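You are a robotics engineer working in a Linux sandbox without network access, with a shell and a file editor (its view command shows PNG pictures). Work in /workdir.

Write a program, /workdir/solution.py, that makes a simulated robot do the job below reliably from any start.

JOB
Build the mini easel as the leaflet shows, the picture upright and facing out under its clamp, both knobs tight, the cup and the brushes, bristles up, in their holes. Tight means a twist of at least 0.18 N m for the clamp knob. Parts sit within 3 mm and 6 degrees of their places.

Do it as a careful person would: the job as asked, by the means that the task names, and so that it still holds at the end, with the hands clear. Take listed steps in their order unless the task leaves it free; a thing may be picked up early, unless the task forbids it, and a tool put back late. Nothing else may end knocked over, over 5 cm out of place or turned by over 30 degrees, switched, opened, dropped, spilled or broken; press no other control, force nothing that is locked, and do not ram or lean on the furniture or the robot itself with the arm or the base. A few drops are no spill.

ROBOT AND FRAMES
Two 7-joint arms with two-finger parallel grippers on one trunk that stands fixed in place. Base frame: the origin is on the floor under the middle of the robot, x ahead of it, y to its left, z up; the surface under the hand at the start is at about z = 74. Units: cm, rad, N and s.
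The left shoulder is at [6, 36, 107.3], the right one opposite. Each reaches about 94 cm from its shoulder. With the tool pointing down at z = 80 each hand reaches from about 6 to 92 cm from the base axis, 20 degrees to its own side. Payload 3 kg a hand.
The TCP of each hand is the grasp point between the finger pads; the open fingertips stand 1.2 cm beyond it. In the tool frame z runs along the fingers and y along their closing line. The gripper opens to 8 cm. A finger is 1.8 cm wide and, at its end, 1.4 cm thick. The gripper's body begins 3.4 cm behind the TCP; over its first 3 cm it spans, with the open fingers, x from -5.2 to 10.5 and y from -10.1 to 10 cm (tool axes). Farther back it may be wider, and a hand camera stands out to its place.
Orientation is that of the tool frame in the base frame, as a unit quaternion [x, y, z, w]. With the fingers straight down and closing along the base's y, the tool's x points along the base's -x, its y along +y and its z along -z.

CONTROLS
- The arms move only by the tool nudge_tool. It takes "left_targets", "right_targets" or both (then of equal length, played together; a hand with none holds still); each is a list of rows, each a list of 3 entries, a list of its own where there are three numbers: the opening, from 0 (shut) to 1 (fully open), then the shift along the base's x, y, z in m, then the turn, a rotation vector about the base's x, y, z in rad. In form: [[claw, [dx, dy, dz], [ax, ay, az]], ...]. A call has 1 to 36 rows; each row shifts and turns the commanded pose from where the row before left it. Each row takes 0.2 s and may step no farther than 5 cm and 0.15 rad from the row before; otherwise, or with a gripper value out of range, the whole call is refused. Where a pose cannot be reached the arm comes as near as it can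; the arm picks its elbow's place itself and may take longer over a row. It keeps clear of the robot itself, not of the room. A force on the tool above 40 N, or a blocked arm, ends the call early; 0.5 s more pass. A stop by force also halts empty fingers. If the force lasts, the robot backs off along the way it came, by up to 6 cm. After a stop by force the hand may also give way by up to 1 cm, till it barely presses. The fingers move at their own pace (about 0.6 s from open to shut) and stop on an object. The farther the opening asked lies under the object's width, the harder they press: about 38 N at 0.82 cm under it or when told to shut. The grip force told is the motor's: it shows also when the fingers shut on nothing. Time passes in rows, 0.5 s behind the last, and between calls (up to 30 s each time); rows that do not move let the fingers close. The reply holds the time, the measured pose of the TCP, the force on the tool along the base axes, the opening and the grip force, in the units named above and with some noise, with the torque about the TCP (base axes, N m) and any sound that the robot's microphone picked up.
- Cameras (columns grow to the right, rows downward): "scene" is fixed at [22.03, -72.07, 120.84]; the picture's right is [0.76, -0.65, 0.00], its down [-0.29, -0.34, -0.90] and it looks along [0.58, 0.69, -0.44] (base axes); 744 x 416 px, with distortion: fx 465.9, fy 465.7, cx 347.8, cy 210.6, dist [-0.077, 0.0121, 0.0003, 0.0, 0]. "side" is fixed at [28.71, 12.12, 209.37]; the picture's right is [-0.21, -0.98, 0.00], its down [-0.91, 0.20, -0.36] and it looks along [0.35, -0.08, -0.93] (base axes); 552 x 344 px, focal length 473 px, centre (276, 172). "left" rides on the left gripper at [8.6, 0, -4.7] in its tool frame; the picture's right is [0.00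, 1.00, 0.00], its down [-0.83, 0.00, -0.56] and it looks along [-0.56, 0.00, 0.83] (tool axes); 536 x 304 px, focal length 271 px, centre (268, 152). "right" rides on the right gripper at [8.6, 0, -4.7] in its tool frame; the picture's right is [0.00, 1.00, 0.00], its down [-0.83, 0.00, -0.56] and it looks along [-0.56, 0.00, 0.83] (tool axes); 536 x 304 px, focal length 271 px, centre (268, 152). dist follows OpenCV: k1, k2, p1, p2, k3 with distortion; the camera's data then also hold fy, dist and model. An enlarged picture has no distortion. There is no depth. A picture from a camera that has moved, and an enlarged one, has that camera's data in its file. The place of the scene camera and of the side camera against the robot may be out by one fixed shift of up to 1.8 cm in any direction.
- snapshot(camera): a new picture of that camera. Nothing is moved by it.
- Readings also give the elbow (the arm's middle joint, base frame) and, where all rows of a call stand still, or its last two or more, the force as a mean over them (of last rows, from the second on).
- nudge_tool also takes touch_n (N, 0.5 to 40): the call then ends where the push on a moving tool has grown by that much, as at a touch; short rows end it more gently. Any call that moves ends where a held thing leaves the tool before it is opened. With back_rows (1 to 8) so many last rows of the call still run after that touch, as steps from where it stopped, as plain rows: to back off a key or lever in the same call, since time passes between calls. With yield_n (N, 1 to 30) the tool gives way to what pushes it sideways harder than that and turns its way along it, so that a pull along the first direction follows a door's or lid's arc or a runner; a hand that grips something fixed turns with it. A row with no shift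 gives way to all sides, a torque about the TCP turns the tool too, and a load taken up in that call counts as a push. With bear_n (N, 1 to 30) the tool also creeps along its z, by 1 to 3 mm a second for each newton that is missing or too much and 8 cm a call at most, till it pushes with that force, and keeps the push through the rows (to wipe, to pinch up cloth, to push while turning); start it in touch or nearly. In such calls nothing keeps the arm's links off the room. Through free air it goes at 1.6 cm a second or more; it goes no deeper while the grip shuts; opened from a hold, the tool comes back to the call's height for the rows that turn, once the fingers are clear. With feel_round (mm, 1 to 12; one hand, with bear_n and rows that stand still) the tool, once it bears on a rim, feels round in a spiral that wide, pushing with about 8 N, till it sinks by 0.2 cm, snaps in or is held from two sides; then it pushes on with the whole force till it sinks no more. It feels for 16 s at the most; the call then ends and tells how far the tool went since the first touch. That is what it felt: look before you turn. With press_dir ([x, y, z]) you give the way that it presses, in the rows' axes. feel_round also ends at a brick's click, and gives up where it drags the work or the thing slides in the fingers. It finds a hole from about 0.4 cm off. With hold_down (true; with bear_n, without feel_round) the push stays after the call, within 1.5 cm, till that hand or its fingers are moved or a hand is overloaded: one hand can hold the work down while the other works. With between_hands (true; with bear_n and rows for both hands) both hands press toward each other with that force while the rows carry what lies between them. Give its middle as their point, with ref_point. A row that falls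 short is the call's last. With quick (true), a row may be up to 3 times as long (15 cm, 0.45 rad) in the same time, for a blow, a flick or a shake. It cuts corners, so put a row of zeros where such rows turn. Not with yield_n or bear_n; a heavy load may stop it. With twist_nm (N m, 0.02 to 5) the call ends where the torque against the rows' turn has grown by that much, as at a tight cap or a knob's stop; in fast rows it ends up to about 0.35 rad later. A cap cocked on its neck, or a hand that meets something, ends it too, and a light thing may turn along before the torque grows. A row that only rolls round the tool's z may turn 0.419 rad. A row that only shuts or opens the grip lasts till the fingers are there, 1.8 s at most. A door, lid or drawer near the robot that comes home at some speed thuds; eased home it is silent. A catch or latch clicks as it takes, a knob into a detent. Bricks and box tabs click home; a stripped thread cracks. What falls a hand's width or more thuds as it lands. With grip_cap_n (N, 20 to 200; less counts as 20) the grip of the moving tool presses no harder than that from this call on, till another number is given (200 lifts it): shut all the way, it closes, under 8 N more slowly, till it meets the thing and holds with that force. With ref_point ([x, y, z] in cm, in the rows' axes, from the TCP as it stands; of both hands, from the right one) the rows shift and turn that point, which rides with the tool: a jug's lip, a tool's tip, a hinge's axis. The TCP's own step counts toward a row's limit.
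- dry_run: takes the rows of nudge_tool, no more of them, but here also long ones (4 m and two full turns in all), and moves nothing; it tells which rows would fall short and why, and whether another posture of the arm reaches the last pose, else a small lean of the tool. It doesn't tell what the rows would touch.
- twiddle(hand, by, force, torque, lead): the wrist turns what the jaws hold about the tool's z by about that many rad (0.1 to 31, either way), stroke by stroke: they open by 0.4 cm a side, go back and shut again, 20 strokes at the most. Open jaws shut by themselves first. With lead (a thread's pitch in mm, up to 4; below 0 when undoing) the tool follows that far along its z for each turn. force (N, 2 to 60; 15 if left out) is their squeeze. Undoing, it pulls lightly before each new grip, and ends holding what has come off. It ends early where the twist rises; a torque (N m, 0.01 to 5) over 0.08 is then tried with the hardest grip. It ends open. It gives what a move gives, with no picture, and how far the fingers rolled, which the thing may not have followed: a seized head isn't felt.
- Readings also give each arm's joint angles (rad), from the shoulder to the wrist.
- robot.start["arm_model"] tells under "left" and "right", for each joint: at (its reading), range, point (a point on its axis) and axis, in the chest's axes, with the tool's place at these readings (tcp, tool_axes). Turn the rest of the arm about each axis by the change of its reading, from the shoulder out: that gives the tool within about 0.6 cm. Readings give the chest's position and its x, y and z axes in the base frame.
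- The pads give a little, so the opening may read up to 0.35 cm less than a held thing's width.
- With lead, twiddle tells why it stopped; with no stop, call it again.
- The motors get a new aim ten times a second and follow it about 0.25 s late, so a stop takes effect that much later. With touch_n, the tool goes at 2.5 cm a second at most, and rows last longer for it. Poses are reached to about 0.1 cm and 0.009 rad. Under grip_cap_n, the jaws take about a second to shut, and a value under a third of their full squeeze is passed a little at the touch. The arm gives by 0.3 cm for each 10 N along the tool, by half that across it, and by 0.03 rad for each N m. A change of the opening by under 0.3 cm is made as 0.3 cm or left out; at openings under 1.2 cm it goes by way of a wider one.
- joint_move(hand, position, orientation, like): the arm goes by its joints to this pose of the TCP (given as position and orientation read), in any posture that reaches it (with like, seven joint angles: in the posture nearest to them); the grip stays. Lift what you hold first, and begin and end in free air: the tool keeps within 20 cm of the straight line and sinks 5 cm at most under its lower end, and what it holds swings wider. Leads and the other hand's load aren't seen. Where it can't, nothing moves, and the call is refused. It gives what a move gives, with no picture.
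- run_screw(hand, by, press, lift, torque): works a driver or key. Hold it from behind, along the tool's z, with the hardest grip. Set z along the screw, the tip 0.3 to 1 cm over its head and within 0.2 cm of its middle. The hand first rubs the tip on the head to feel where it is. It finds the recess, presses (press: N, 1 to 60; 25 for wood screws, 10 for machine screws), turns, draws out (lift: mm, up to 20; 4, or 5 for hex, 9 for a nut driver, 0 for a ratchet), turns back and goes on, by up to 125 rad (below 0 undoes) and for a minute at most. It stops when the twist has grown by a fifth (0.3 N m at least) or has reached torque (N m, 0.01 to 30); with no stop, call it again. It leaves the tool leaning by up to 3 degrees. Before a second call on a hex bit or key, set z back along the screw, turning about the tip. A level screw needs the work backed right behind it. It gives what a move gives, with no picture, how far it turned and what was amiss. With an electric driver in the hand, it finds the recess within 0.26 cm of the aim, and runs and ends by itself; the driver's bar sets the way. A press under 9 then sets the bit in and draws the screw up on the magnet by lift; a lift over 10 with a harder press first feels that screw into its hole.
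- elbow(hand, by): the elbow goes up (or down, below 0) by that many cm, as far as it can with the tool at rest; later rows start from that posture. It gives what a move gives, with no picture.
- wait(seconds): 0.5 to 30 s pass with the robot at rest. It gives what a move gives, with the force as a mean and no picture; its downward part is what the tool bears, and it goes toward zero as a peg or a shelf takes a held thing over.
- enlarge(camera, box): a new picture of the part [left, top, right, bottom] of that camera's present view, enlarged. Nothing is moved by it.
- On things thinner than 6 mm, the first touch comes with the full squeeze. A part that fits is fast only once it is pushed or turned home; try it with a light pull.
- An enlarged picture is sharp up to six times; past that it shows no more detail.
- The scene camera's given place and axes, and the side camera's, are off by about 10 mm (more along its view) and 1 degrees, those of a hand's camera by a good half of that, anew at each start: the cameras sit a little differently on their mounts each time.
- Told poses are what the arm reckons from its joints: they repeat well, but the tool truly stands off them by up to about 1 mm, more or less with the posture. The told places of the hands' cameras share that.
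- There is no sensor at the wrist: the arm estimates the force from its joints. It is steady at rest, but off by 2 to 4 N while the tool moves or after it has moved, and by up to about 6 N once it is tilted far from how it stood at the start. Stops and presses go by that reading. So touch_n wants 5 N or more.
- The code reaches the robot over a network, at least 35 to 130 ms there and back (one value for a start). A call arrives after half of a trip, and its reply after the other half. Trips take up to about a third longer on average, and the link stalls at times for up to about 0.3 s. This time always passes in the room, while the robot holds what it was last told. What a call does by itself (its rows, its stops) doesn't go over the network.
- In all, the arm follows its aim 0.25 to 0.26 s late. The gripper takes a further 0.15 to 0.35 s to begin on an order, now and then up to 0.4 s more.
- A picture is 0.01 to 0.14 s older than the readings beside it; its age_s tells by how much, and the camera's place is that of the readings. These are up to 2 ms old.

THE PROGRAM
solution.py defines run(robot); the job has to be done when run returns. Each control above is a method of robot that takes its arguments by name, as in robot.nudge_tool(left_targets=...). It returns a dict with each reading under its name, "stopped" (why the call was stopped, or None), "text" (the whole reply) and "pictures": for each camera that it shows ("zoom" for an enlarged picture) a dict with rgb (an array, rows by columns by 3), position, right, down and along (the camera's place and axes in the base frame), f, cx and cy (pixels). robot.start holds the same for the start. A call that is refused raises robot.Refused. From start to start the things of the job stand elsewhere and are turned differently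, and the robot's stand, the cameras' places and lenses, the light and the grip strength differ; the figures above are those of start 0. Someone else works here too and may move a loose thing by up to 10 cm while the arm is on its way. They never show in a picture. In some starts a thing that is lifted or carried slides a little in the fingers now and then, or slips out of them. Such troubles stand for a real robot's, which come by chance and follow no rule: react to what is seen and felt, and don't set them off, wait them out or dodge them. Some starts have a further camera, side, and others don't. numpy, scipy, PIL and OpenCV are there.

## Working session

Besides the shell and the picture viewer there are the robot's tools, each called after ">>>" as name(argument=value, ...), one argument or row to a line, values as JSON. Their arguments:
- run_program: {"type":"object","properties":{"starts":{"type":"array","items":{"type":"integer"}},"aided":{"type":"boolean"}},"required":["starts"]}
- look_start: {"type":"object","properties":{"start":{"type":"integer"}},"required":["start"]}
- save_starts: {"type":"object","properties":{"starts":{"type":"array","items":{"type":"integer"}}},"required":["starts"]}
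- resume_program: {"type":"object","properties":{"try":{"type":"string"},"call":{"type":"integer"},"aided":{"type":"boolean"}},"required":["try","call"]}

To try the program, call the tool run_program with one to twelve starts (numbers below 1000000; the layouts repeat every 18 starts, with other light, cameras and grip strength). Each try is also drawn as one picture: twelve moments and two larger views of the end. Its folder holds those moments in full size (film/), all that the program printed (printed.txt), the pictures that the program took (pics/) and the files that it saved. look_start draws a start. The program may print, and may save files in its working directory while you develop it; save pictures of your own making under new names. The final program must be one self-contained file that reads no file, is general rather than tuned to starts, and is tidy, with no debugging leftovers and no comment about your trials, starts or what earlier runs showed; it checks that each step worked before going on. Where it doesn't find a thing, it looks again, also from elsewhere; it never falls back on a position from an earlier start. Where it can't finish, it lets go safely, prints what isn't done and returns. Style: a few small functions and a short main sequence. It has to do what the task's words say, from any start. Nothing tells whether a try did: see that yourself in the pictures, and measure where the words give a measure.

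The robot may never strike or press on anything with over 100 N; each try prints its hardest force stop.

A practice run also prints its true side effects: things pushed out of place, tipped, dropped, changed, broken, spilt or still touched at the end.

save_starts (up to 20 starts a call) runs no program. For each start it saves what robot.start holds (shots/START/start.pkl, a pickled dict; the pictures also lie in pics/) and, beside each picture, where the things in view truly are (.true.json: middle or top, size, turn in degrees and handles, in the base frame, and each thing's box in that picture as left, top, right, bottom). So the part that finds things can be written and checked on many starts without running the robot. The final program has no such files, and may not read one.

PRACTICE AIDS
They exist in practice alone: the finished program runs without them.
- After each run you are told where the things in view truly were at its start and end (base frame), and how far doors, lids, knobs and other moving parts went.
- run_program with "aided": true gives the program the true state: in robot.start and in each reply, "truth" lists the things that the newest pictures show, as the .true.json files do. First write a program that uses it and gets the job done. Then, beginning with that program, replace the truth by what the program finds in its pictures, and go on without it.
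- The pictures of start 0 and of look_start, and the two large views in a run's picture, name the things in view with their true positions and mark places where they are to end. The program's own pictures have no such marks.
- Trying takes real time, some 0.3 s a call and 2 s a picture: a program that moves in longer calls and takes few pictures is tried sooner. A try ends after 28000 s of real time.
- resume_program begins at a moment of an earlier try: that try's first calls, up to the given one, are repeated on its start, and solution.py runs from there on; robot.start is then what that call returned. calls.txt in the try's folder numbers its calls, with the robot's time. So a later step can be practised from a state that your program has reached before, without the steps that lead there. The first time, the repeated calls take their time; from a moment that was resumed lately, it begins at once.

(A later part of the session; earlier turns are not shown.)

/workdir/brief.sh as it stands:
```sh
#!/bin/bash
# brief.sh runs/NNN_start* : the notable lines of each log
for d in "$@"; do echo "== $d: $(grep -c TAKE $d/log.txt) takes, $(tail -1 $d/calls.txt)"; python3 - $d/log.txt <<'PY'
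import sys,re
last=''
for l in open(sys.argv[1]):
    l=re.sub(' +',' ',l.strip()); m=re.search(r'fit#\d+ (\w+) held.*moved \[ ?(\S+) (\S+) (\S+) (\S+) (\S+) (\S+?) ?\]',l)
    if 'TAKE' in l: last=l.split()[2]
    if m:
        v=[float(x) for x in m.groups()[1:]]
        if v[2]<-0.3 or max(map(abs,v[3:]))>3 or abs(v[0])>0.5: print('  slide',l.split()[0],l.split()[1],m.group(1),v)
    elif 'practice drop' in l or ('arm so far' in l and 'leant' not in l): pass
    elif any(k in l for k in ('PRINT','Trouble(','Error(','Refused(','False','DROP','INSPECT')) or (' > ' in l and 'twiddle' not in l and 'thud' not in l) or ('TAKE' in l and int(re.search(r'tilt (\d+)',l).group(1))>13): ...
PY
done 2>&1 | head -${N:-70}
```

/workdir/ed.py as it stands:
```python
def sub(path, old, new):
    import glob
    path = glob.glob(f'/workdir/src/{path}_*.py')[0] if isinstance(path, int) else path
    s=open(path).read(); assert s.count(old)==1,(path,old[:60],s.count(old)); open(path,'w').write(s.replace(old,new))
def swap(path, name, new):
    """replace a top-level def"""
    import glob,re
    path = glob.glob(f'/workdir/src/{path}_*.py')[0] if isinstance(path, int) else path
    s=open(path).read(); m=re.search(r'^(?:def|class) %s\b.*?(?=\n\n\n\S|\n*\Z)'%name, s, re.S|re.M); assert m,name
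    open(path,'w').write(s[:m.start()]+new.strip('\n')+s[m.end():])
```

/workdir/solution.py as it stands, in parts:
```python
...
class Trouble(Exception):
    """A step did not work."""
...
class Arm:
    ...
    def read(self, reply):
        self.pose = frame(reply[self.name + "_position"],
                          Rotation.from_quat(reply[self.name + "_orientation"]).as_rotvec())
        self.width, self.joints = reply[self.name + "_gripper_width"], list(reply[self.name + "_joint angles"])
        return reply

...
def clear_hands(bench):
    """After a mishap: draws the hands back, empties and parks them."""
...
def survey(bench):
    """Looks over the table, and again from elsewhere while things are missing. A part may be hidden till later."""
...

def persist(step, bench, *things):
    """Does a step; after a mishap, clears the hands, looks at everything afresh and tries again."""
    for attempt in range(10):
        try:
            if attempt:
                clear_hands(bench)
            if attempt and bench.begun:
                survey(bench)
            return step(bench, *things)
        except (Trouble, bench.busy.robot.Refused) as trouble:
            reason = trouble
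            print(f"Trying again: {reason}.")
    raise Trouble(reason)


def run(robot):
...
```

>>> run_program(
  starts=[151,161],
  aided=true,
)

```text
start 151: the program ran to its end; ended at 2517 s after 1309 calls; force stops 0; side effects: none; picture: runs/071_start151/film.png
truly, at the start (base frame, cm): easel base middle [75.0, -2.8, 76.7], turned 179.0 degrees; easel post middle [79.3, 28.1, 85.7], turned -66.0 degrees; spacer block middle [50.8, 15.0, 75.1], turned 35.0 degrees; stubby brush middle [83.5, 18.5, 81.1], turned -66.0 degrees; easel post middle [81.5, 23.0, 85.7], turned -66.0 degrees; spacer block middle [44.3, 6.9, 75.1], turned -131.0 degrees; stubby brush middle [85.3, 14.3, 81.1], turned -66.0 degrees; canvas ledge middle [62.7, 24.5, 74.9], turned -107.0 degrees; posy canvas middle [75.5, -30.5, 80.1], turned -90.0 degrees; canvas clamp middle [61.8, -30.0, 74.8], turned -76.0 degrees; top rail middle [52.6, -22.6, 74.6], turned 91.0 degrees; dipping cup middle [51.7, -9.2, 76.4], turned 71.0 degrees; clamp knob middle [54.8, 28.6, 74.9], turned -90.0 degrees; clamp knob middle [54.5, 0.4, 74.9], turned 68.0 degrees; canvas holder middle [75.5, -30.5, 75.3], turned -90.0 degrees; parts holder middle [82.3, 21.2, 75.5], turned -66.0 degrees
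truly, at the end (base frame, cm): easel base middle [58.1, -0.1, 76.7], turned -90.0 degrees; easel post middle [62.8, -6.0, 86.8], turned -1.0 degrees; spacer block middle [61.7, 5.9, 80.2], turned 90.0 degrees; stubby brush middle [52.2, 8.0, 82.1], turned -30.0 degrees; easel post middle [62.9, 5.9, 86.8], turned 179.0 degrees; spacer block middle [61.7, -6.1, 80.2], turned 90.0 degrees; stubby brush middle [52.1, 3.4, 82.1], turned -1.0 degrees; canvas ledge middle [61.1, -0.1, 82.4], turned -90.0 degrees; posy canvas middle [61.5, -0.1, 88.2], turned -90.0 degrees; canvas clamp middle [63.3, -0.1, 93.8], turned -90.0 degrees; top rail middle [64.8, -0.1, 96.6], turned 90.0 degrees; dipping cup middle [52.1, -6.2, 77.8], turned -175.0 degrees; clamp knob middle [64.9, 5.9, 98.2], turned 163.0 degrees; clamp knob middle [64.9, -6.0, 98.2], turned 85.0 degrees

start 161: the program ran to its end; ended at 2633 s after 1423 calls; force stops 0; side effects: none; picture: runs/071_start161/film.png
truly, at the start (base frame, cm): easel base middle [70.2, 7.7, 76.7], turned 174.0 degrees; easel post middle [64.2, 40.8, 85.7], turned -112.0 degrees; spacer block middle [35.6, 14.6, 75.1], turned -93.0 degrees; stubby brush middle [60.3, 31.1, 81.1], turned -112.0 degrees; easel post middle [62.2, 35.7, 85.7], turned -112.0 degrees; spacer block middle [33.5, 24.1, 75.1], turned 60.0 degrees; stubby brush middle [58.6, 26.9, 81.1], turned -112.0 degrees; canvas ledge middle [48.1, 13.8, 74.9], turned 19.0 degrees; posy canvas middle [60.7, -28.2, 80.1], turned -98.0 degrees; canvas clamp middle [48.2, -35.4, 74.8], turned 79.0 degrees; top rail middle [42.2, -15.0, 74.6], turned 97.0 degrees; dipping cup middle [51.6, -7.9, 76.4], turned -145.0 degrees; clamp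 knob middle [34.6, -17.8, 74.9], turned 85.0 degrees; clamp knob middle [40.2, -0.8, 74.9], turned 86.0 degrees; canvas holder middle [60.7, -28.2, 75.3], turned -98.0 degrees; parts holder middle [61.4, 33.9, 75.5], turned -112.0 degrees
truly, at the end (base frame, cm): easel base middle [58.2, -4.3, 76.7], turned -90.0 degrees; easel post middle [63.0, -10.3, 86.8], turned 0.0 degrees; spacer block middle [61.7, -10.3, 80.2], turned -90.0 degrees; stubby brush middle [60.3, 31.1, 81.1], turned -112.0 degrees; easel post middle [63.0, 1.6, 86.8], turned 179.0 degrees; stubby brush middle [58.6, 26.9, 81.1], turned -112.0 degrees; canvas ledge middle [61.1, -4.3, 82.4], turned -90.0 degrees; posy canvas middle [61.6, -4.4, 88.2], turned -90.0 degrees; canvas clamp middle [63.5, -4.4, 93.8], turned -90.0 degrees; top rail middle [64.9, -4.4, 96.6], turned 90.0 degrees; dipping cup middle [6.5, 39.3, 2.0], turned -172.0 degrees; clamp knob middle [65.1, -10.3, 98.2], turned 115.0 degrees; clamp knob middle [65.1, 1.6, 98.2], turned -22.0 degrees; parts holder middle [61.4, 33.9, 75.5], turned -112.0 degrees
RuntimeError: Trying again: the cup cannot be found.
```

```bash
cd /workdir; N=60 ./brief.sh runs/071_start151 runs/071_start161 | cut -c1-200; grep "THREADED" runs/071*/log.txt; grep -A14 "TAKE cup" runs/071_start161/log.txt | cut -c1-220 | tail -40
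```

```text
== runs/071_start151: 20 takes, 1309 2516.6 s wait
  [121] > nudge_tool {} stopped in row 8 (right hand): the held thing left the tool; the commanded pose is now the measured one []
  [121] PRINT Trying again: the right hand did not arrive: stopped in row 8 (right hand): the held thing left the tool; the commanded pose is now the measured one.
  [206] INSPECT 30 guesses 6 views [ 40.29 -13.23 76.38] -> cup at [ 40.3 -13.2 76.1] tilt 90 [([40.4, -13.2, 76.0], 90)] fits 0.73/318 0.26/-37
  [229] TAKE cup left merit 0.67 from [ 41.67 -15.24] tilt 90 to [58.85 44.52 74.78] tilt 23 tool z [ 0.17 -0.25 -0.95] [-0.29 -0.74 -0.61]
  [330] INSPECT 1 guesses 6 views [58.03 44.03 76.94] -> cup none [([58.7, 44.9, 76.4], 0)] fits 0.16/-149 0.16/-137
  [354] INSPECT 7 guesses 6 views [58.69 44.84 76.89] -> cup at [58.7 44.9 76.4] tilt 0 [([58.7, 44.9, 76.4], 0)] fits 0.76/367 0.16/-129
  [366] > nudge_tool {} stopped in row 7 (right hand): the held thing left the tool; the commanded pose is now the measured one []
  [366] PRINT Trying again: the right hand did not arrive: stopped in row 7 (right hand): the held thing left the tool; the commanded pose is now the measured one.
  [451] INSPECT 1 guesses 6 views [74.97 -2.79 76.85] -> base at [74.9 -2.8 76.9] tilt 0 [([74.9, -2.7, 76.7], 0)] fits 0.44/433 0.35/62
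  [475] INSPECT 1 guesses 6 views [58.72 44.94 76.4 ] -> cup at [58.7 44.9 76.4] tilt 0 [([58.7, 44.9, 76.4], 0)] fits 0.80/401 0.15/-141
  [558] > nudge_tool {} stopped in row 9 (left hand): the held thing left the tool; the commanded pose is now the measured one []
  [558] PRINT Trying again: the left hand did not arrive: stopped in row 9 (left hand): the held thing left the tool; the commanded pose is now the measured one.
  [646] INSPECT 1 guesses 6 views [79.34 27.97 85.76] -> post at [79.3 28. 85.9] tilt 0 [([79.3, 28.1, 85.7], 0)] fits 0.75/406 0.69/459
  [670] INSPECT 1 guesses 6 views [58.69 44.9 76.4 ] -> cup at [58.7 44.9 76.4] tilt 0 [([58.7, 44.9, 76.4], 0)] fits 0.86/447 0.15/-135
  [903] > nudge_tool {} stopped in row 8 (right hand): the held thing left the tool; the commanded pose is now the measured one []
  [903] PRINT Trying again: the right hand did not arrive: stopped in row 8 (right hand): the held thing left the tool; the commanded pose is now the measured one.
  [991] INSPECT 1 guesses 6 views [ 61.82 -30.09 74.85] -> clamp at [ 61.8 -30.1 74.8] tilt 0 [([61.8, -30.1, 74.8], 0)] fits 0.62/481 0.57/401
  [1018] INSPECT 1 guesses 6 views [58.72 44.9 76.4 ] -> cup at [58.7 44.9 76.4] tilt 0 [([58.7, 44.9, 76.4], 0)] fits 0.83/423 0.16/-126
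== runs/071_start161: 14 takes, 1423 2633.2 s enlarge
  slide [472] fit#59 clamp [0.0, 0.01, -0.69, 0.01, -0.0, 0.17]
  slide [477] fit#60 clamp [0.01, 0.0, -0.71, 0.02, -0.08, 0.24]
  [656] PRINT Trying again: the left hand did not arrive: stopped in row 9 (left hand): the held thing left the tool; the commanded pose is now the measured one.
  [741] INSPECT 30 guesses 6 views [65.51 -0.54 84.14] -> cup none [([6.5, 39.3, 2.0], 90)] fits 0.25/-8 0.18/-31
  [768] INSPECT 30 guesses 6 views [62.69 -0.44 88.96] -> cup none [([6.5, 39.3, 2.0], 90)] fits 0.28/-3 0.23/-8
  [795] INSPECT 14 guesses 6 views [64.36 -0.08 83.96] -> cup none [([6.5, 39.3, 2.0], 90)] fits 0.40/27 0.28/-2
  [869] INSPECT 30 guesses 6 views [62.91 -0.18 89.1 ] -> cup none [([6.5, 39.3, 2.0], 90)] fits 0.41/37 0.24/-15
  [893] INSPECT 30 guesses 6 views [63.65 -4.02 75.93] -> cup none [([6.5, 39.3, 2.0], 90)] fits 0.12/-9 0.09/-12
  [920] INSPECT 30 guesses 6 views [60.89 -3.03 76.43] -> cup none [([6.5, 39.3, 2.0], 90)] fits 0.00/-0 0.00/-0
  [990] INSPECT 30 guesses 6 views [62.6 0.1 89.5] -> cup none [([6.5, 39.3, 2.0], 90)] fits 0.42/14 0.29/-1
  [1014] INSPECT 30 guesses 6 views [61.88 -1.65 77.43] -> cup none [([6.5, 39.3, 2.0], 90)] fits 0.69/33 0.21/-19
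  [1038] INSPECT 30 guesses 6 views [60.4 26.86 75.77] -> cup none [([6.5, 39.3, 2.0], 90)] fits 0.71/22 0.67/32
  [1038] PRINT Trying again: the cup cannot be found.
  [1123] INSPECT 30 guesses 6 views [62.86 -0.29 88.8 ] -> cup none [([6.5, 39.3, 2.0], 90)] fits 0.46/12 0.17/-26
  [1146] INSPECT 30 guesses 6 views [62.67 0.09 89.44] -> cup none [([6.5, 39.3, 2.0], 90)] fits 0.37/6 0.28/-3
  [1170] INSPECT 10 guesses 6 views [64.85 0.73 81.62] -> cup none [([6.5, 39.3, 2.0], 90)] fits 0.41/20 0.24/-6
  [1247] INSPECT 30 guesses 6 views [62.88 0.24 89.39] -> cup none [([6.5, 39.3, 2.0], 90)] fits 0.52/45 0.37/23
  [1271] INSPECT 30 guesses 6 views [64.63 0.92 81.99] -> cup none [([6.5, 39.3, 2.0], 90)] fits 0.43/24 0.23/-6
  [1295] INSPECT 30 guesses 6 views [64.67 0.41 80.77] -> cup none [([6.5, 39.3, 2.0], 90)] fits 0.41/18 0.13/-18
  [1369] INSPECT 30 guesses 6 views [63.06 -0.04 88.61] -> cup none [([6.5, 39.3, 2.0], 90)] fits 0.30/0 0.21/-28
  [1396] INSPECT 30 guesses 6 views [62.21 -0. 90.35] -> cup none [([6.5, 39.3, 2.0], 90)] fits 0.27/-7 0.26/-9
  [1423] INSPECT 30 guesses 6 views [64.25 0.93 82.14] -> cup none [([6.5, 39.3, 2.0], 90)] fits 0.19/-44 0.12/-46
  [1423] PRINT Trying again: the cup cannot be found.
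  [1423] run:1785 persist:1775 _fail_fast:1921 RuntimeError('Trying again: the cup cannot be found.')
runs/071_start151/log.txt:[1139]   THREADED True
runs/071_start151/log.txt:[1190]   THREADED True
runs/071_start161/log.txt:[578]   THREADED True
runs/071_start161/log.txt:[628]   THREADED True
[131] TAKE cup left merit 0.84 from [51.76 -7.98] tilt 0 to [78. 28. 74.] tilt 0 tool z [-0.26  0.15 -0.96] [ 0.    0.3  -0.96]
[139]   fit#3 cup  1.00/124 moved [-0.09  0.03 -0.02 -0.    0.   -0.  ] at [51.7  -7.9  73.98]
[143]   width 3.92 F [-1.2  1.2  3. ]
[147]   fit#4 cup held 0.98/154 0.58/71 0.48/51 0.40/31 0.31/3 0.24/-22 0.21/-34 moved [ 0.02  0.05  0.04 -0.08 -0.58 -0.03] at [51.75 -7.93 80.14]
[152]   bring TOUCH [ 0.08  0.05  0.44  0.07  0.13 -0.13] F [-1.1  2.1  3.6]
[154] TAKE base left merit 1.00 from [70.26  7.71] tilt 0 to [58. -4. 74.] tilt 0 tool z [ 0.02  0.17 -0.98] [-0.17 -0.   -0.98]
[159]   fit#5 base  0.98/223 0.55/73 0.56/77 0.98/223 0.98/223 0.53/86 0.53/86 moved [ 0.06  0.04 -0.01 -0.    0.   -0.11] at [70.19  7.68 73.99]
[163]   width 3.4 F [-0.4  0.2 -4.3]
[167]   fit#6 base held 0.89/60 0.02/-38 0.12/-35 0.27/-7 0.25/-13 0.25/-16 0.08/-78 moved [-0.05  0.02  0.02 -0.11  0.07 -0.16] at [74.21  7.62 92.  ]
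[172]   bring TOUCH [ 0.01 -0.06  0.47 -0.25  0.17  0.08] F [ 1.7  1.9 -1.3]
[198]   calib share 0.94
[198]   calib share 0.94
[198]   calib share 0.94
[198]   mount left [ 0.25 -0.11  1.48  0.54  0.16 -0.12]
[225]   calib share 0.88
--
[638] TAKE cup left merit 0.78 from [78. 28.] tilt 0 to [ 52.09 -10.28  75.42] tilt 0 tool z [ 0.  0. -1.] [ 0. -0. -1.]
[646]   fit#100 cup  0.98/125 moved [-0.03  0.01  0.    0.   -0.    0.  ] at [77.97 28.01 74.  ]
[650]   width 3.92 F [1.1 0.4 0.1]
[654]   fit#101 cup held 0.98/97 0.56/49 0.41/28 0.35/15 0.25/-17 0.19/-38 0.15/-53 moved [-0.03  0.04  0.14 -0.03  0.04  0.  ] at [77.93 28.06 80.14]
[656]    > nudge_tool {} stopped in row 9 (left hand): the held thing left the tool; the commanded pose is now the measured one ['heard: thud']
[656] PRINT Trying again: the left hand did not arrive: stopped in row 9 (left hand): the held thing left the tool; the commanded pose is now the measured one.
[656] SAVED c656
[656]   clear [('cup', 1.22), (None, 5.14)] [ 77.84  27.99 102.2 ]
[659]    > nudge_tool {}  ['heard: thud, thud, thud']
[717] found [('base', 58.3, -4.3, -90), ('cup', -1000.0, 0.0, 0), ('rack', 61.5, 33.9, -112), ('stand', 60.7, -28.3, -97), ('leaflet', 70.9, -38.4, -85)] missing ['cup']
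[741] INSPECT 30 guesses 6 views [65.51 -0.54 84.14] -> cup none [([6.5, 39.3, 2.0], 90)] fits 0.25/-8 0.18/-31
[768] INSPECT 30 guesses 6 views [62.69 -0.44 88.96] -> cup none [([6.5, 39.3, 2.0], 90)] fits 0.28/-3 0.23/-8
[795] INSPECT 14 guesses 6 views [64.36 -0.08 83.96] -> cup none [([6.5, 39.3, 2.0], 90)] fits 0.40/27 0.28/-2
[845] found [('base', 58.2, -4.4, -90), ('cup', -1000.0, 0.0, 0), ('rack', 61.5, 33.8, -112), ('stand', 60.8, -28.3, -97), ('leaflet', 70.9, -38.4, -85)] missing ['cup']
[869] INSPECT 30 guesses 6 views [62.91 -0.18 89.1 ] -> cup none [([6.5, 39.3, 2.0], 90)] fits 0.41/37 0.24/-15
```

```bash
cd /workdir && cat > e9.py <<'E'
from ed import *
swap(7,'persist','''def persist(step, bench, *things):
    """Does a step; after a mishap, clears the hands, looks at everything afresh and tries again."""
    mishaps = []
    while len(mishaps) < 10 and sum("cannot be found" in mishap for mishap in mishaps) < 3:
        try:
            if mishaps:
                clear_hands(bench)
            if mishaps and bench.begun:
                survey(bench)
            return step(bench, *things)
        except (Trouble, bench.busy.robot.Refused) as trouble:
            mishaps.append(str(trouble))
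            print(f"Trying again: {trouble}.")
    raise Trouble(mishaps[-1])
''')
E
python3 e9.py && cat src/[1-9]*.py > solution.py && cp solution.py final_v3.py && python3 -m pyflakes solution.py 2>&1 | head; python3 -c "exec(open('solution.py').read()); print('ok')"; diff final_v2.py final_v3.py | grep -c '^[<>]'
```

```text
python3.13: No module named pyflakes
ok
51
```

>>> run_program(
  starts=[163,164,165,166,167,168,169,170,171,172,173,174],
  aided=false,
)

```text
start 163: the program ran to its end; ended at 2183 s after 1186 calls; force stops 0; side effects: none; picture: runs/072_start163/film.png
truly, at the start (base frame, cm): easel base middle [63.1, -3.6, 76.7], turned -99.0 degrees; easel post middle [80.0, 26.8, 85.7], turned -79.0 degrees; spacer block middle [49.6, 21.7, 75.1], turned -61.0 degrees; stubby brush middle [81.9, 16.5, 81.1], turned -79.0 degrees; easel post middle [81.0, 21.4, 85.7], turned -79.0 degrees; spacer block middle [48.4, 6.7, 75.1], turned -40.0 degrees; stubby brush middle [82.8, 12.1, 81.1], turned -79.0 degrees; canvas ledge middle [61.0, 20.0, 74.9], turned 56.0 degrees; posy canvas middle [77.4, -29.9, 80.1], turned -95.0 degrees; canvas clamp middle [57.7, -25.7, 74.8], turned -80.0 degrees; top rail middle [45.4, -18.6, 74.6], turned -56.0 degrees; dipping cup middle [79.8, -5.5, 76.4], turned -71.0 degrees; clamp knob middle [47.5, 14.3, 74.9], turned 139.0 degrees; clamp knob middle [43.9, 0.1, 74.9], turned -143.0 degrees; canvas holder middle [77.4, -29.9, 75.3], turned -95.0 degrees; parts holder middle [81.4, 19.5, 75.5], turned -79.0 degrees
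truly, at the end (base frame, cm): easel base middle [58.0, -3.9, 76.7], turned -90.0 degrees; easel post middle [62.8, -9.9, 86.8], turned -1.0 degrees; spacer block middle [61.6, 2.1, 80.2], turned -90.0 degrees; stubby brush middle [52.0, 4.1, 82.1], turned -30.0 degrees; easel post middle [62.7, 2.1, 86.8], turned -91.0 degrees; spacer block middle [61.7, -9.9, 80.2], turned -180.0 degrees; stubby brush middle [52.1, -0.5, 82.1], turned 0.0 degrees; canvas ledge middle [61.0, -3.9, 82.4], turned -90.0 degrees; posy canvas middle [61.4, -4.0, 88.2], turned -90.0 degrees; canvas clamp middle [63.2, -3.9, 93.8], turned -90.0 degrees; top rail middle [64.6, -4.0, 96.6], turned 90.0 degrees; dipping cup middle [52.1, -10.1, 77.8], turned -42.0 degrees; clamp knob middle [64.8, 2.1, 98.2], turned 38.0 degrees; clamp knob middle [64.8, -9.9, 98.2], turned -101.0 degrees
Trying again: the right hand did not arrive: stopped in row 9 (right hand): the held thing left the tool; the commanded pose is now the measured one.
Trying again: the left hand did not arrive: stopped in row 6 (left hand): the held thing left the tool; the commanded pose is now the measured one.
Trying again: the right hand did not arrive: stopped in row 9 (right hand): the held thing left the tool; the commanded pose is now the measured one.
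Trying again: the right hand did not arrive: stopped in row 5 (right hand): the held thing left the tool; the commanded pose is now the measured one.

start 164: the program ran to its end; ended at 1545 s after 756 calls; force stops 0; side effects: none; picture: runs/072_start164/film.png
truly, at the start (base frame, cm): easel base middle [49.4, 8.3, 76.7], turned -85.0 degrees; easel post middle [57.6, 44.0, 85.7], turned -76.0 degrees; spacer block middle [34.4, -4.3, 75.1], turned -88.0 degrees; stubby brush middle [60.1, 33.8, 81.1], turned -76.0 degrees; easel post middle [58.9, 38.7, 85.7], turned -76.0 degrees; spacer block middle [66.0, 19.7, 75.1], turned -120.0 degrees; stubby brush middle [61.2, 29.5, 81.1], turned -76.0 degrees; canvas ledge middle [41.3, 34.8, 74.9], turned 171.0 degrees; posy canvas middle [61.0, -20.9, 80.1], turned -89.0 degrees; canvas clamp middle [47.6, -19.2, 74.8], turned -116.0 degrees; top rail middle [32.4, -20.9, 74.6], turned 128.0 degrees; dipping cup middle [36.2, 25.8, 76.4], turned 90.0 degrees; clamp knob middle [63.6, 1.3, 74.9], turned -50.0 degrees; clamp knob middle [64.9, -5.0, 74.9], turned 171.0 degrees; easel leaflet middle [81.0, -24.7, 87.3], turned -97.0 degrees; canvas holder middle [61.0, -20.9, 75.3], turned -89.0 degrees
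truly, at the end (base frame, cm): easel base middle [57.9, 4.0, 76.7], turned -90.0 degrees; easel post middle [62.6, -2.0, 86.8], turned -1.0 degrees; spacer block middle [61.5, -2.1, 80.2], turned -1.0 degrees; stubby brush middle [52.0, 12.0, 82.1], turned 180.0 degrees; easel post middle [62.7, 9.9, 86.8], turned 179.0 degrees; spacer block middle [61.5, 9.9, 80.2], turned 0.0 degrees; stubby brush middle [52.0, 7.5, 82.1], turned 30.0 degrees; canvas ledge middle [60.9, 3.9, 82.4], turned -90.0 degrees; posy canvas middle [61.3, 3.8, 88.2], turned -90.0 degrees; canvas clamp middle [63.1, 3.9, 93.8], turned -90.0 degrees; top rail middle [64.5, 3.9, 96.6], turned 90.0 degrees; dipping cup middle [51.9, -2.2, 77.8], turned 120.0 degrees; clamp knob middle [64.7, 9.9, 98.2], turned -143.0 degrees; clamp knob middle [64.7, -2.0, 98.2], turned -140.0 degrees; parts holder middle [59.4, 36.8, 75.5], turned -76.0 degrees

start 165: the program ran to its end; ended at 1489 s after 718 calls; force stops 0; side effects: none; picture: runs/072_start165/film.png
truly, at the start (base frame, cm): easel base middle [62.2, -11.7, 76.7], turned 16.0 degrees; easel post middle [66.1, 27.4, 85.7], turned -88.0 degrees; spacer block middle [39.3, 19.2, 75.1], turned -116.0 degrees; stubby brush middle [66.4, 16.9, 81.1], turned -88.0 degrees; easel post middle [66.3, 21.9, 85.7], turned -88.0 degrees; spacer block middle [44.0, 8.9, 75.1], turned 153.0 degrees; stubby brush middle [66.6, 12.4, 81.1], turned -88.0 degrees; canvas ledge middle [44.4, 34.7, 74.9], turned -96.0 degrees; posy canvas middle [68.6, -36.6, 80.1], turned -94.0 degrees; canvas clamp middle [56.9, -34.8, 74.8], turned -93.0 degrees; top rail middle [40.2, -33.8, 74.6], turned 71.0 degrees; dipping cup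 middle [44.4, -0.2, 76.4], turned -89.0 degrees; clamp knob middle [82.1, -4.9, 74.9], turned 96.0 degrees; clamp knob middle [49.7, 10.1, 74.9], turned 83.0 degrees; parts holder middle [66.4, 19.9, 75.5], turned -88.0 degrees; canvas holder middle [68.6, -36.6, 75.3], turned -94.0 degrees
truly, at the end (base frame, cm): easel base middle [58.2, -8.0, 76.7], turned -90.0 degrees; easel post middle [62.9, -14.0, 86.8], turned -1.0 degrees; spacer block middle [61.8, -2.0, 80.2], turned 180.0 degrees; stubby brush middle [52.2, 0.0, 82.1], turned -180.0 degrees; easel post middle [62.9, -2.0, 86.8], turned 179.0 degrees; spacer block middle [61.8, -14.0, 80.2], turned 89.0 degrees; stubby brush middle [52.2, -4.5, 82.1], turned -29.0 degrees; canvas ledge middle [61.1, -8.0, 82.4], turned -90.0 degrees; posy canvas middle [61.5, -8.1, 88.2], turned -90.0 degrees; canvas clamp middle [63.3, -8.0, 93.8], turned -90.0 degrees; top rail middle [64.8, -8.1, 96.6], turned 90.0 degrees; dipping cup middle [52.2, -14.2, 77.8], turned -89.0 degrees; clamp knob middle [64.9, -14.0, 98.2], turned -102.0 degrees; clamp knob middle [64.9, -2.0, 98.2], turned 38.0 degrees

start 166: the program ran to its end; ended at 1459 s after 736 calls; force stops 0; side effects: none; picture: runs/072_start166/film.png
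truly, at the start (base frame, cm): easel base middle [66.8, 2.5, 76.7], turned 103.0 degrees; easel post middle [71.4, 32.6, 85.7], turned -121.0 degrees; spacer block middle [45.3, 7.3, 75.1], turned 28.0 degrees; stubby brush middle [66.0, 23.5, 81.1], turned -121.0 degrees; easel post middle [68.6, 27.8, 85.7], turned -121.0 degrees; spacer block middle [55.5, 28.5, 75.1], turned 43.0 degrees; stubby brush middle [63.7, 19.7, 81.1], turned -121.0 degrees; canvas ledge middle [47.0, 39.5, 74.9], turned 153.0 degrees; posy canvas middle [65.8, -28.1, 80.1], turned -92.0 degrees; canvas clamp middle [50.6, -27.6, 74.8], turned -5.0 degrees; top rail middle [38.7, -8.8, 74.6], turned 83.0 degrees; dipping cup middle [49.3, 17.5, 76.4], turned -116.0 degrees; clamp knob middle [51.9, -10.3, 74.9], turned 95.0 degrees; clamp knob middle [43.5, 25.4, 74.9], turned -54.0 degrees; canvas holder middle [65.8, -28.1, 75.3], turned -92.0 degrees; easel leaflet middle [87.4, -34.2, 87.3], turned -97.0 degrees
truly, at the end (base frame, cm): easel base middle [58.1, -3.9, 76.7], turned -91.0 degrees; easel post middle [62.8, -10.0, 86.8], turned -1.0 degrees; spacer block middle [61.6, -10.0, 80.2], turned -91.0 degrees; stubby brush middle [52.3, 4.1, 82.1], turned 150.0 degrees; easel post middle [63.0, 2.0, 86.8], turned 179.0 degrees; spacer block middle [61.7, 2.0, 80.2], turned 89.0 degrees; stubby brush middle [52.2, -0.4, 82.1], turned -150.0 degrees; canvas ledge middle [61.0, -4.0, 82.4], turned -91.0 degrees; posy canvas middle [61.5, -4.0, 88.2], turned -91.0 degrees; canvas clamp middle [63.4, -4.0, 93.8], turned -91.0 degrees; top rail middle [64.8, -4.1, 96.6], turned 89.0 degrees; dipping cup middle [52.0, -10.1, 77.8], turned -147.0 degrees; clamp knob middle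 [64.9, -10.0, 98.2], turned 116.0 degrees; clamp knob middle [65.1, 1.9, 98.2], turned -171.0 degrees

start 167: the program ran to its end; ended at 2148 s after 1135 calls; force stops 0; side effects: none; picture: runs/072_start167/film.png
truly, at the start (base frame, cm): easel base middle [68.0, 18.3, 76.7], turned -178.0 degrees; easel post middle [78.0, 48.1, 85.7], turned -85.0 degrees; spacer block middle [50.3, 17.5, 75.1], turned -108.0 degrees; stubby brush middle [78.9, 37.7, 81.1], turned -85.0 degrees; easel post middle [78.5, 42.7, 85.7], turned -85.0 degrees; spacer block middle [43.7, 36.8, 75.1], turned -141.0 degrees; stubby brush middle [79.3, 33.2, 81.1], turned -85.0 degrees; canvas ledge middle [58.4, 40.4, 74.9], turned 77.0 degrees; posy canvas middle [70.9, -14.9, 80.1], turned -90.0 degrees; canvas clamp middle [61.6, -13.0, 74.8], turned -90.0 degrees; top rail middle [51.1, -22.3, 74.6], turned 99.0 degrees; dipping cup middle [72.1, 4.9, 76.4], turned 64.0 degrees; clamp knob middle [60.0, 4.5, 74.9], turned 83.0 degrees; clamp knob middle [45.5, 29.5, 74.9], turned -157.0 degrees; parts holder middle [78.7, 40.7, 75.5], turned -85.0 degrees; canvas holder middle [70.9, -14.9, 75.3], turned -90.0 degrees
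truly, at the end (base frame, cm): easel base middle [54.0, 13.9, 76.7], turned -90.0 degrees; easel post middle [58.8, 8.0, 86.8], turned -1.0 degrees; spacer block middle [57.7, 7.9, 80.2], turned -90.0 degrees; stubby brush middle [48.0, 22.0, 82.1], turned -179.0 degrees; easel post middle [58.7, 19.9, 86.8], turned 179.0 degrees; spacer block middle [57.6, 20.0, 80.2], turned 180.0 degrees; stubby brush middle [48.1, 17.5, 82.1], turned -29.0 degrees; canvas ledge middle [57.0, 13.9, 82.4], turned -90.0 degrees; posy canvas middle [57.4, 14.0, 88.2], turned -90.0 degrees; canvas clamp middle [59.2, 14.0, 93.8], turned -90.0 degrees; top rail middle [60.6, 13.9, 96.6], turned 90.0 degrees; dipping cup middle [48.2, 7.7, 77.8], turned 14.0 degrees; clamp knob middle [60.8, 8.0, 98.2], turned 83.0 degrees; clamp knob middle [60.8, 19.9, 98.2], turned -176.0 degrees
Trying again: the left hand did not arrive: stopped in row 5 (left hand): the held thing left the tool; the commanded pose is now the measured one.
Trying again: the right hand did not arrive: stopped in row 5 (right hand): the held thing left the tool; the commanded pose is now the measured one.

start 168: the program ran to its end; ended at 1496 s after 730 calls; force stops 0; side effects: none; picture: runs/072_start168/film.png
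truly, at the start (base frame, cm): easel base middle [61.4, 14.6, 76.7], turned -92.0 degrees; easel post middle [69.5, 50.0, 85.7], turned -67.0 degrees; spacer block middle [75.4, 20.4, 75.1], turned -121.0 degrees; stubby brush middle [73.6, 40.4, 81.1], turned -67.0 degrees; easel post middle [71.6, 45.0, 85.7], turned -67.0 degrees; spacer block middle [45.5, 11.7, 75.1], turned -107.0 degrees; stubby brush middle [75.4, 36.2, 81.1], turned -67.0 degrees; canvas ledge middle [45.9, 52.2, 74.9], turned 88.0 degrees; posy canvas middle [67.8, -17.3, 80.1], turned -118.0 degrees; canvas clamp middle [56.9, -15.3, 74.8], turned -90.0 degrees; top rail middle [42.5, -15.8, 74.6], turned 129.0 degrees; dipping cup middle [45.7, -1.1, 76.4], turned 132.0 degrees; clamp knob middle [42.7, 40.1, 74.9], turned -64.0 degrees; clamp knob middle [59.1, 34.1, 74.9], turned -73.0 degrees; canvas holder middle [67.8, -17.3, 75.3], turned -118.0 degrees; parts holder middle [72.4, 43.1, 75.5], turned -67.0 degrees
truly, at the end (base frame, cm): easel base middle [54.1, 13.9, 76.7], turned -90.0 degrees; easel post middle [58.8, 7.9, 86.8], turned -1.0 degrees; spacer block middle [57.6, 19.9, 80.2], turned -90.0 degrees; stubby brush middle [48.1, 21.9, 82.1], turned 180.0 degrees; easel post middle [58.8, 19.9, 86.8], turned 178.0 degrees; spacer block middle [57.6, 7.9, 80.2], turned 90.0 degrees; stubby brush middle [48.1, 17.4, 82.1], turned -30.0 degrees; canvas ledge middle [57.0, 13.9, 82.4], turned -90.0 degrees; posy canvas middle [57.4, 13.8, 88.2], turned -90.0 degrees; canvas clamp middle [59.2, 13.9, 93.8], turned -90.0 degrees; top rail middle [60.7, 13.9, 96.6], turned 90.0 degrees; dipping cup middle [48.1, 7.6, 77.8], turned 102.0 degrees; clamp knob middle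 [60.8, 19.9, 98.2], turned -103.0 degrees; clamp knob middle [60.8, 7.9, 98.2], turned -132.0 degrees

start 169: the program ran to its end; ended at 1460 s after 734 calls; force stops 0; side effects: none; picture: runs/072_start169/film.png
truly, at the start (base frame, cm): easel base middle [75.0, -2.8, 76.7], turned 179.0 degrees; easel post middle [79.3, 28.0, 85.7], turned -66.0 degrees; spacer block middle [50.8, 15.0, 75.1], turned 35.0 degrees; stubby brush middle [83.5, 18.4, 81.1], turned -66.0 degrees; easel post middle [81.5, 23.0, 85.7], turned -66.0 degrees; spacer block middle [44.3, 6.9, 75.1], turned -131.0 degrees; stubby brush middle [85.3, 14.3, 81.1], turned -66.0 degrees; canvas ledge middle [62.7, 24.5, 74.9], turned -107.0 degrees; posy canvas middle [75.4, -30.5, 80.1], turned -90.0 degrees; canvas clamp middle [61.8, -30.0, 74.8], turned -76.0 degrees; top rail middle [52.6, -22.7, 74.6], turned 91.0 degrees; dipping cup middle [51.7, -9.2, 76.4], turned 71.0 degrees; clamp knob middle [54.9, 28.6, 74.9], turned -91.0 degrees; clamp knob middle [54.5, 0.3, 74.9], turned 68.0 degrees; canvas holder middle [75.4, -30.5, 75.3], turned -90.0 degrees; easel leaflet middle [93.9, -36.2, 87.3], turned -89.0 degrees
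truly, at the end (base frame, cm): easel base middle [58.5, -0.3, 76.7], turned -91.0 degrees; easel post middle [63.1, -6.4, 86.8], turned -2.0 degrees; spacer block middle [62.1, 5.7, 80.2], turned 90.0 degrees; stubby brush middle [52.5, 7.7, 82.1], turned -30.0 degrees; easel post middle [63.2, 5.6, 86.8], turned 178.0 degrees; spacer block middle [62.0, -6.4, 80.2], turned 89.0 degrees; stubby brush middle [52.6, 3.2, 82.1], turned -1.0 degrees; canvas ledge middle [61.4, -0.3, 82.4], turned -90.0 degrees; posy canvas middle [61.8, -0.4, 88.2], turned -90.0 degrees; canvas clamp middle [63.6, -0.4, 93.8], turned -90.0 degrees; top rail middle [65.1, -0.4, 96.6], turned 90.0 degrees; dipping cup middle [52.4, -6.5, 77.8], turned 42.0 degrees; clamp knob middle [65.3, 5.6, 98.2], turned 140.0 degrees; clamp knob middle [65.2, -6.4, 98.2], turned 117.0 degrees

start 170: the program ran to its end; ended at 1453 s after 704 calls; force stops 0; side effects: none; picture: runs/072_start170/film.png
truly, at the start (base frame, cm): easel base middle [64.3, -7.6, 76.7], turned -21.0 degrees; easel post middle [73.6, 23.7, 85.7], turned -61.0 degrees; spacer block middle [38.5, 5.7, 75.1], turned 176.0 degrees; stubby brush middle [78.6, 14.4, 81.1], turned -61.0 degrees; easel post middle [76.2, 18.8, 85.7], turned -61.0 degrees; spacer block middle [48.3, -7.9, 75.1], turned 99.0 degrees; stubby brush middle [80.8, 10.5, 81.1], turned -61.0 degrees; canvas ledge middle [56.7, 16.9, 74.9], turned 136.0 degrees; posy canvas middle [67.5, -33.1, 80.1], turned -99.0 degrees; canvas clamp middle [57.7, -32.6, 74.8], turned 90.0 degrees; top rail middle [44.1, -33.2, 74.6], turned -131.0 degrees; dipping cup middle [39.3, -6.2, 76.4], turned 100.0 degrees; clamp knob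 middle [53.1, 31.6, 74.9], turned 68.0 degrees; clamp knob middle [43.0, -16.7, 74.9], turned -144.0 degrees; canvas holder middle [67.5, -33.1, 75.3], turned -99.0 degrees; parts holder middle [77.2, 17.1, 75.5], turned -61.0 degrees
truly, at the end (base frame, cm): easel base middle [58.2, -4.3, 76.7], turned -90.0 degrees; easel post middle [63.0, -10.3, 86.8], turned -1.0 degrees; spacer block middle [61.8, 1.7, 80.2], turned -90.0 degrees; stubby brush middle [52.2, 3.7, 82.1], turned -60.0 degrees; easel post middle [63.0, 1.7, 86.8], turned 180.0 degrees; spacer block middle [61.8, -10.3, 80.2], turned -90.0 degrees; stubby brush middle [52.2, -0.9, 82.1], turned 30.0 degrees; canvas ledge middle [61.2, -4.3, 82.4], turned -90.0 degrees; posy canvas middle [61.6, -4.3, 88.2], turned -90.0 degrees; canvas clamp middle [63.4, -4.4, 93.8], turned -90.0 degrees; top rail middle [64.9, -4.3, 96.6], turned -90.0 degrees; dipping cup middle [52.3, -10.5, 77.8], turned 160.0 degrees; clamp knob middle [65.0, 1.7, 98.2], turned -66.0 degrees; clamp knob middle [65.1, -10.3, 98.2], turned 122.0 degrees

start 171: the program ran to its end; ended at 1700 s after 849 calls; force stops 0; side effects: none; picture: runs/072_start171/film.png
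truly, at the start (base frame, cm): easel base middle [71.2, 6.8, 76.7], turned -179.0 degrees; easel post middle [80.9, 35.5, 85.7], turned -86.0 degrees; spacer block middle [44.2, 4.0, 75.1], turned 66.0 degrees; stubby brush middle [81.6, 25.0, 81.1], turned -86.0 degrees; easel post middle [81.3, 30.0, 85.7], turned -86.0 degrees; spacer block middle [65.8, 37.6, 75.1], turned 62.0 degrees; stubby brush middle [81.9, 20.5, 81.1], turned -86.0 degrees; canvas ledge middle [48.4, 37.5, 74.9], turned 56.0 degrees; posy canvas middle [73.1, -19.3, 80.1], turned -115.0 degrees; canvas clamp middle [55.6, -18.5, 74.8], turned -87.0 degrees; top rail middle [47.2, -9.9, 74.6], turned -101.0 degrees; dipping cup middle [69.3, 26.2, 76.4], turned -147.0 degrees; clamp knob middle [48.7, 14.6, 74.9], turned 60.0 degrees; clamp knob middle [57.1, -5.8, 74.9], turned -25.0 degrees; canvas holder middle [73.1, -19.3, 75.3], turned -115.0 degrees; parts holder middle [81.4, 28.0, 75.5], turned -86.0 degrees
truly, at the end (base frame, cm): easel base middle [50.2, 13.9, 76.7], turned -91.0 degrees; easel post middle [54.9, 7.8, 86.8], turned -1.0 degrees; spacer block middle [53.7, 7.9, 80.2], turned -1.0 degrees; stubby brush middle [44.4, 22.1, 82.1], turned -180.0 degrees; easel post middle [55.1, 19.9, 86.8], turned 179.0 degrees; spacer block middle [53.9, 19.9, 80.2], turned 89.0 degrees; stubby brush middle [44.3, 17.6, 82.1], turned -1.0 degrees; canvas ledge middle [53.2, 13.9, 82.4], turned -91.0 degrees; posy canvas middle [53.6, 13.7, 88.2], turned -91.0 degrees; canvas clamp middle [55.5, 13.8, 93.8], turned -91.0 degrees; top rail middle [56.9, 13.9, 96.6], turned -91.0 degrees; dipping cup middle [44.1, 7.9, 77.8], turned 1.0 degrees; clamp knob middle [57.2,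 19.8, 98.2], turned 8.0 degrees; clamp knob middle [57.0, 7.8, 98.2], turned -32.0 degrees
Trying again: the fingers missed the knob.

start 172: the program ran to its end; ended at 1538 s after 740 calls; force stops 0; side effects: none; picture: runs/072_start172/film.png
truly, at the start (base frame, cm): easel base middle [79.8, -2.5, 76.7], turned -179.0 degrees; easel post middle [79.1, 26.0, 85.7], turned -75.0 degrees; spacer block middle [55.8, 18.3, 75.1], turned -73.0 degrees; stubby brush middle [81.8, 15.8, 81.1], turned -75.0 degrees; easel post middle [80.5, 20.6, 85.7], turned -75.0 degrees; spacer block middle [54.3, 25.2, 75.1], turned 64.0 degrees; stubby brush middle [82.9, 11.5, 81.1], turned -75.0 degrees; canvas ledge middle [63.7, 5.5, 74.9], turned -100.0 degrees; posy canvas middle [75.1, -23.9, 80.1], turned -114.0 degrees; canvas clamp middle [55.0, -45.0, 74.8], turned -108.0 degrees; top rail middle [54.5, -10.3, 74.6], turned 80.0 degrees; dipping cup middle [47.3, -7.2, 76.4], turned 91.0 degrees; clamp knob middle [41.9, 8.9, 74.9], turned 49.0 degrees; clamp knob middle [63.4, -12.7, 74.9], turned -137.0 degrees; parts holder middle [81.0, 18.7, 75.5], turned -75.0 degrees; canvas holder middle [75.1, -23.9, 75.3], turned -114.0 degrees
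truly, at the end (base frame, cm): easel base middle [58.1, 4.0, 76.7], turned -90.0 degrees; easel post middle [62.9, -2.0, 86.8], turned 0.0 degrees; spacer block middle [61.7, -2.0, 80.2], turned 0.0 degrees; stubby brush middle [52.2, 11.9, 82.1], turned -60.0 degrees; easel post middle [62.9, 10.0, 86.8], turned 179.0 degrees; spacer block middle [61.7, 10.0, 80.2], turned 1.0 degrees; stubby brush middle [52.1, 7.5, 82.1], turned 30.0 degrees; canvas ledge middle [61.1, 4.0, 82.4], turned -90.0 degrees; posy canvas middle [61.5, 4.0, 88.2], turned -90.0 degrees; canvas clamp middle [63.4, 3.9, 93.8], turned -90.0 degrees; top rail middle [64.8, 3.9, 96.6], turned 90.0 degrees; dipping cup middle [52.1, -2.3, 77.8], turned 90.0 degrees; clamp knob middle [65.0, 10.0, 98.2], turned 48.0 degrees; clamp knob middle [65.0, -2.0, 98.2], turned -178.0 degrees

start 173: the program ran to its end; ended at 2240 s after 1277 calls; force stops 0; side effects: none; picture: runs/072_start173/film.png
truly, at the start (base frame, cm): easel base middle [66.9, 3.3, 76.7], turned 25.0 degrees; easel post middle [77.7, 39.1, 85.7], turned -109.0 degrees; spacer block middle [43.3, 16.9, 75.1], turned 176.0 degrees; stubby brush middle [74.2, 29.2, 81.1], turned -109.0 degrees; easel post middle [75.9, 33.9, 85.7], turned -109.0 degrees; spacer block middle [43.6, 24.0, 75.1], turned -56.0 degrees; stubby brush middle [72.8, 25.0, 81.1], turned -109.0 degrees; canvas ledge middle [51.5, 32.5, 74.9], turned -90.0 degrees; posy canvas middle [65.8, -22.7, 80.1], turned -85.0 degrees; canvas clamp middle [57.3, -24.1, 74.8], turned -87.0 degrees; top rail middle [41.2, -15.4, 74.6], turned -105.0 degrees; dipping cup middle [73.8, -15.1, 76.4], turned 85.0 degrees; clamp knob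 middle [39.3, 10.9, 74.9], turned 36.0 degrees; clamp knob middle [49.9, -3.5, 74.9], turned -153.0 degrees; canvas holder middle [65.8, -22.7, 75.3], turned -85.0 degrees; easel leaflet middle [93.0, -26.4, 87.3], turned -90.0 degrees
truly, at the end (base frame, cm): easel base middle [58.1, 7.9, 76.7], turned -90.0 degrees; easel post middle [62.8, 1.9, 86.8], turned 179.0 degrees; spacer block middle [61.7, 1.9, 80.2], turned 179.0 degrees; stubby brush middle [52.1, 15.9, 82.1], turned 150.0 degrees; easel post middle [62.9, 13.9, 86.8], turned 179.0 degrees; spacer block middle [61.7, 13.9, 80.2], turned -90.0 degrees; stubby brush middle [52.1, 11.5, 82.1], turned -1.0 degrees; canvas ledge middle [61.1, 7.9, 82.4], turned -90.0 degrees; posy canvas middle [61.4, 7.9, 88.2], turned -90.0 degrees; canvas clamp middle [63.3, 7.9, 93.8], turned -90.0 degrees; top rail middle [64.8, 7.8, 96.6], turned -90.0 degrees; dipping cup middle [52.0, 1.8, 77.8], turned 84.0 degrees; clamp knob middle [64.9, 13.9, 98.2], turned 27.0 degrees; clamp knob middle [64.9, 1.9, 98.2], turned 114.0 degrees
Trying again: the post does not go in.
Trying again: the left hand did not arrive: stopped in row 8 (left hand): the held thing left the tool; the commanded pose is now the measured one.

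start 174: the program ran to its end; ended at 1420 s after 688 calls; force stops 0; side effects: none; picture: runs/072_start174/film.png
truly, at the start (base frame, cm): easel base middle [58.2, -3.7, 76.7], turned 37.0 degrees; easel post middle [65.0, 29.0, 85.7], turned -58.0 degrees; spacer block middle [29.3, -3.3, 75.1], turned 151.0 degrees; stubby brush middle [70.5, 20.1, 81.1], turned -58.0 degrees; easel post middle [67.8, 24.3, 85.7], turned -58.0 degrees; spacer block middle [39.0, 17.1, 75.1], turned 129.0 degrees; stubby brush middle [72.8, 16.3, 81.1], turned -58.0 degrees; canvas ledge middle [43.9, 38.0, 74.9], turned 29.0 degrees; posy canvas middle [56.8, -25.6, 80.1], turned -116.0 degrees; canvas clamp middle [34.0, -31.2, 74.8], turned -96.0 degrees; top rail middle [44.1, -39.3, 74.6], turned -92.0 degrees; dipping cup middle [33.5, -15.3, 76.4], turned 62.0 degrees; clamp knob middle [35.5, -7.8, 74.9], turned 157.0 degrees; clamp knob middle [40.4, 6.5, 74.9], turned -85.0 degrees; canvas holder middle [56.8, -25.6, 75.3], turned -116.0 degrees; parts holder middle [68.9, 22.6, 75.5], turned -58.0 degrees
truly, at the end (base frame, cm): easel base middle [58.1, -4.3, 76.7], turned -90.0 degrees; easel post middle [62.9, -10.3, 86.8], turned -1.0 degrees; spacer block middle [61.7, -10.3, 80.2], turned 90.0 degrees; stubby brush middle [52.1, 3.7, 82.1], turned -60.0 degrees; easel post middle [62.8, 1.7, 86.8], turned 179.0 degrees; spacer block middle [61.7, 1.7, 80.2], turned 91.0 degrees; stubby brush middle [52.2, -0.8, 82.1], turned 0.0 degrees; canvas ledge middle [61.1, -4.3, 82.4], turned -90.0 degrees; posy canvas middle [61.4, -4.3, 88.2], turned -90.0 degrees; canvas clamp middle [63.2, -4.3, 93.8], turned -90.0 degrees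; top rail middle [64.7, -4.3, 96.6], turned -90.0 degrees; dipping cup middle [52.2, -10.4, 77.8], turned 122.0 degrees; clamp knob middle [64.9, -10.3, 98.2], turned -179.0 degrees; clamp knob middle [64.8, 1.7, 98.2], turned -176.0 degrees
```

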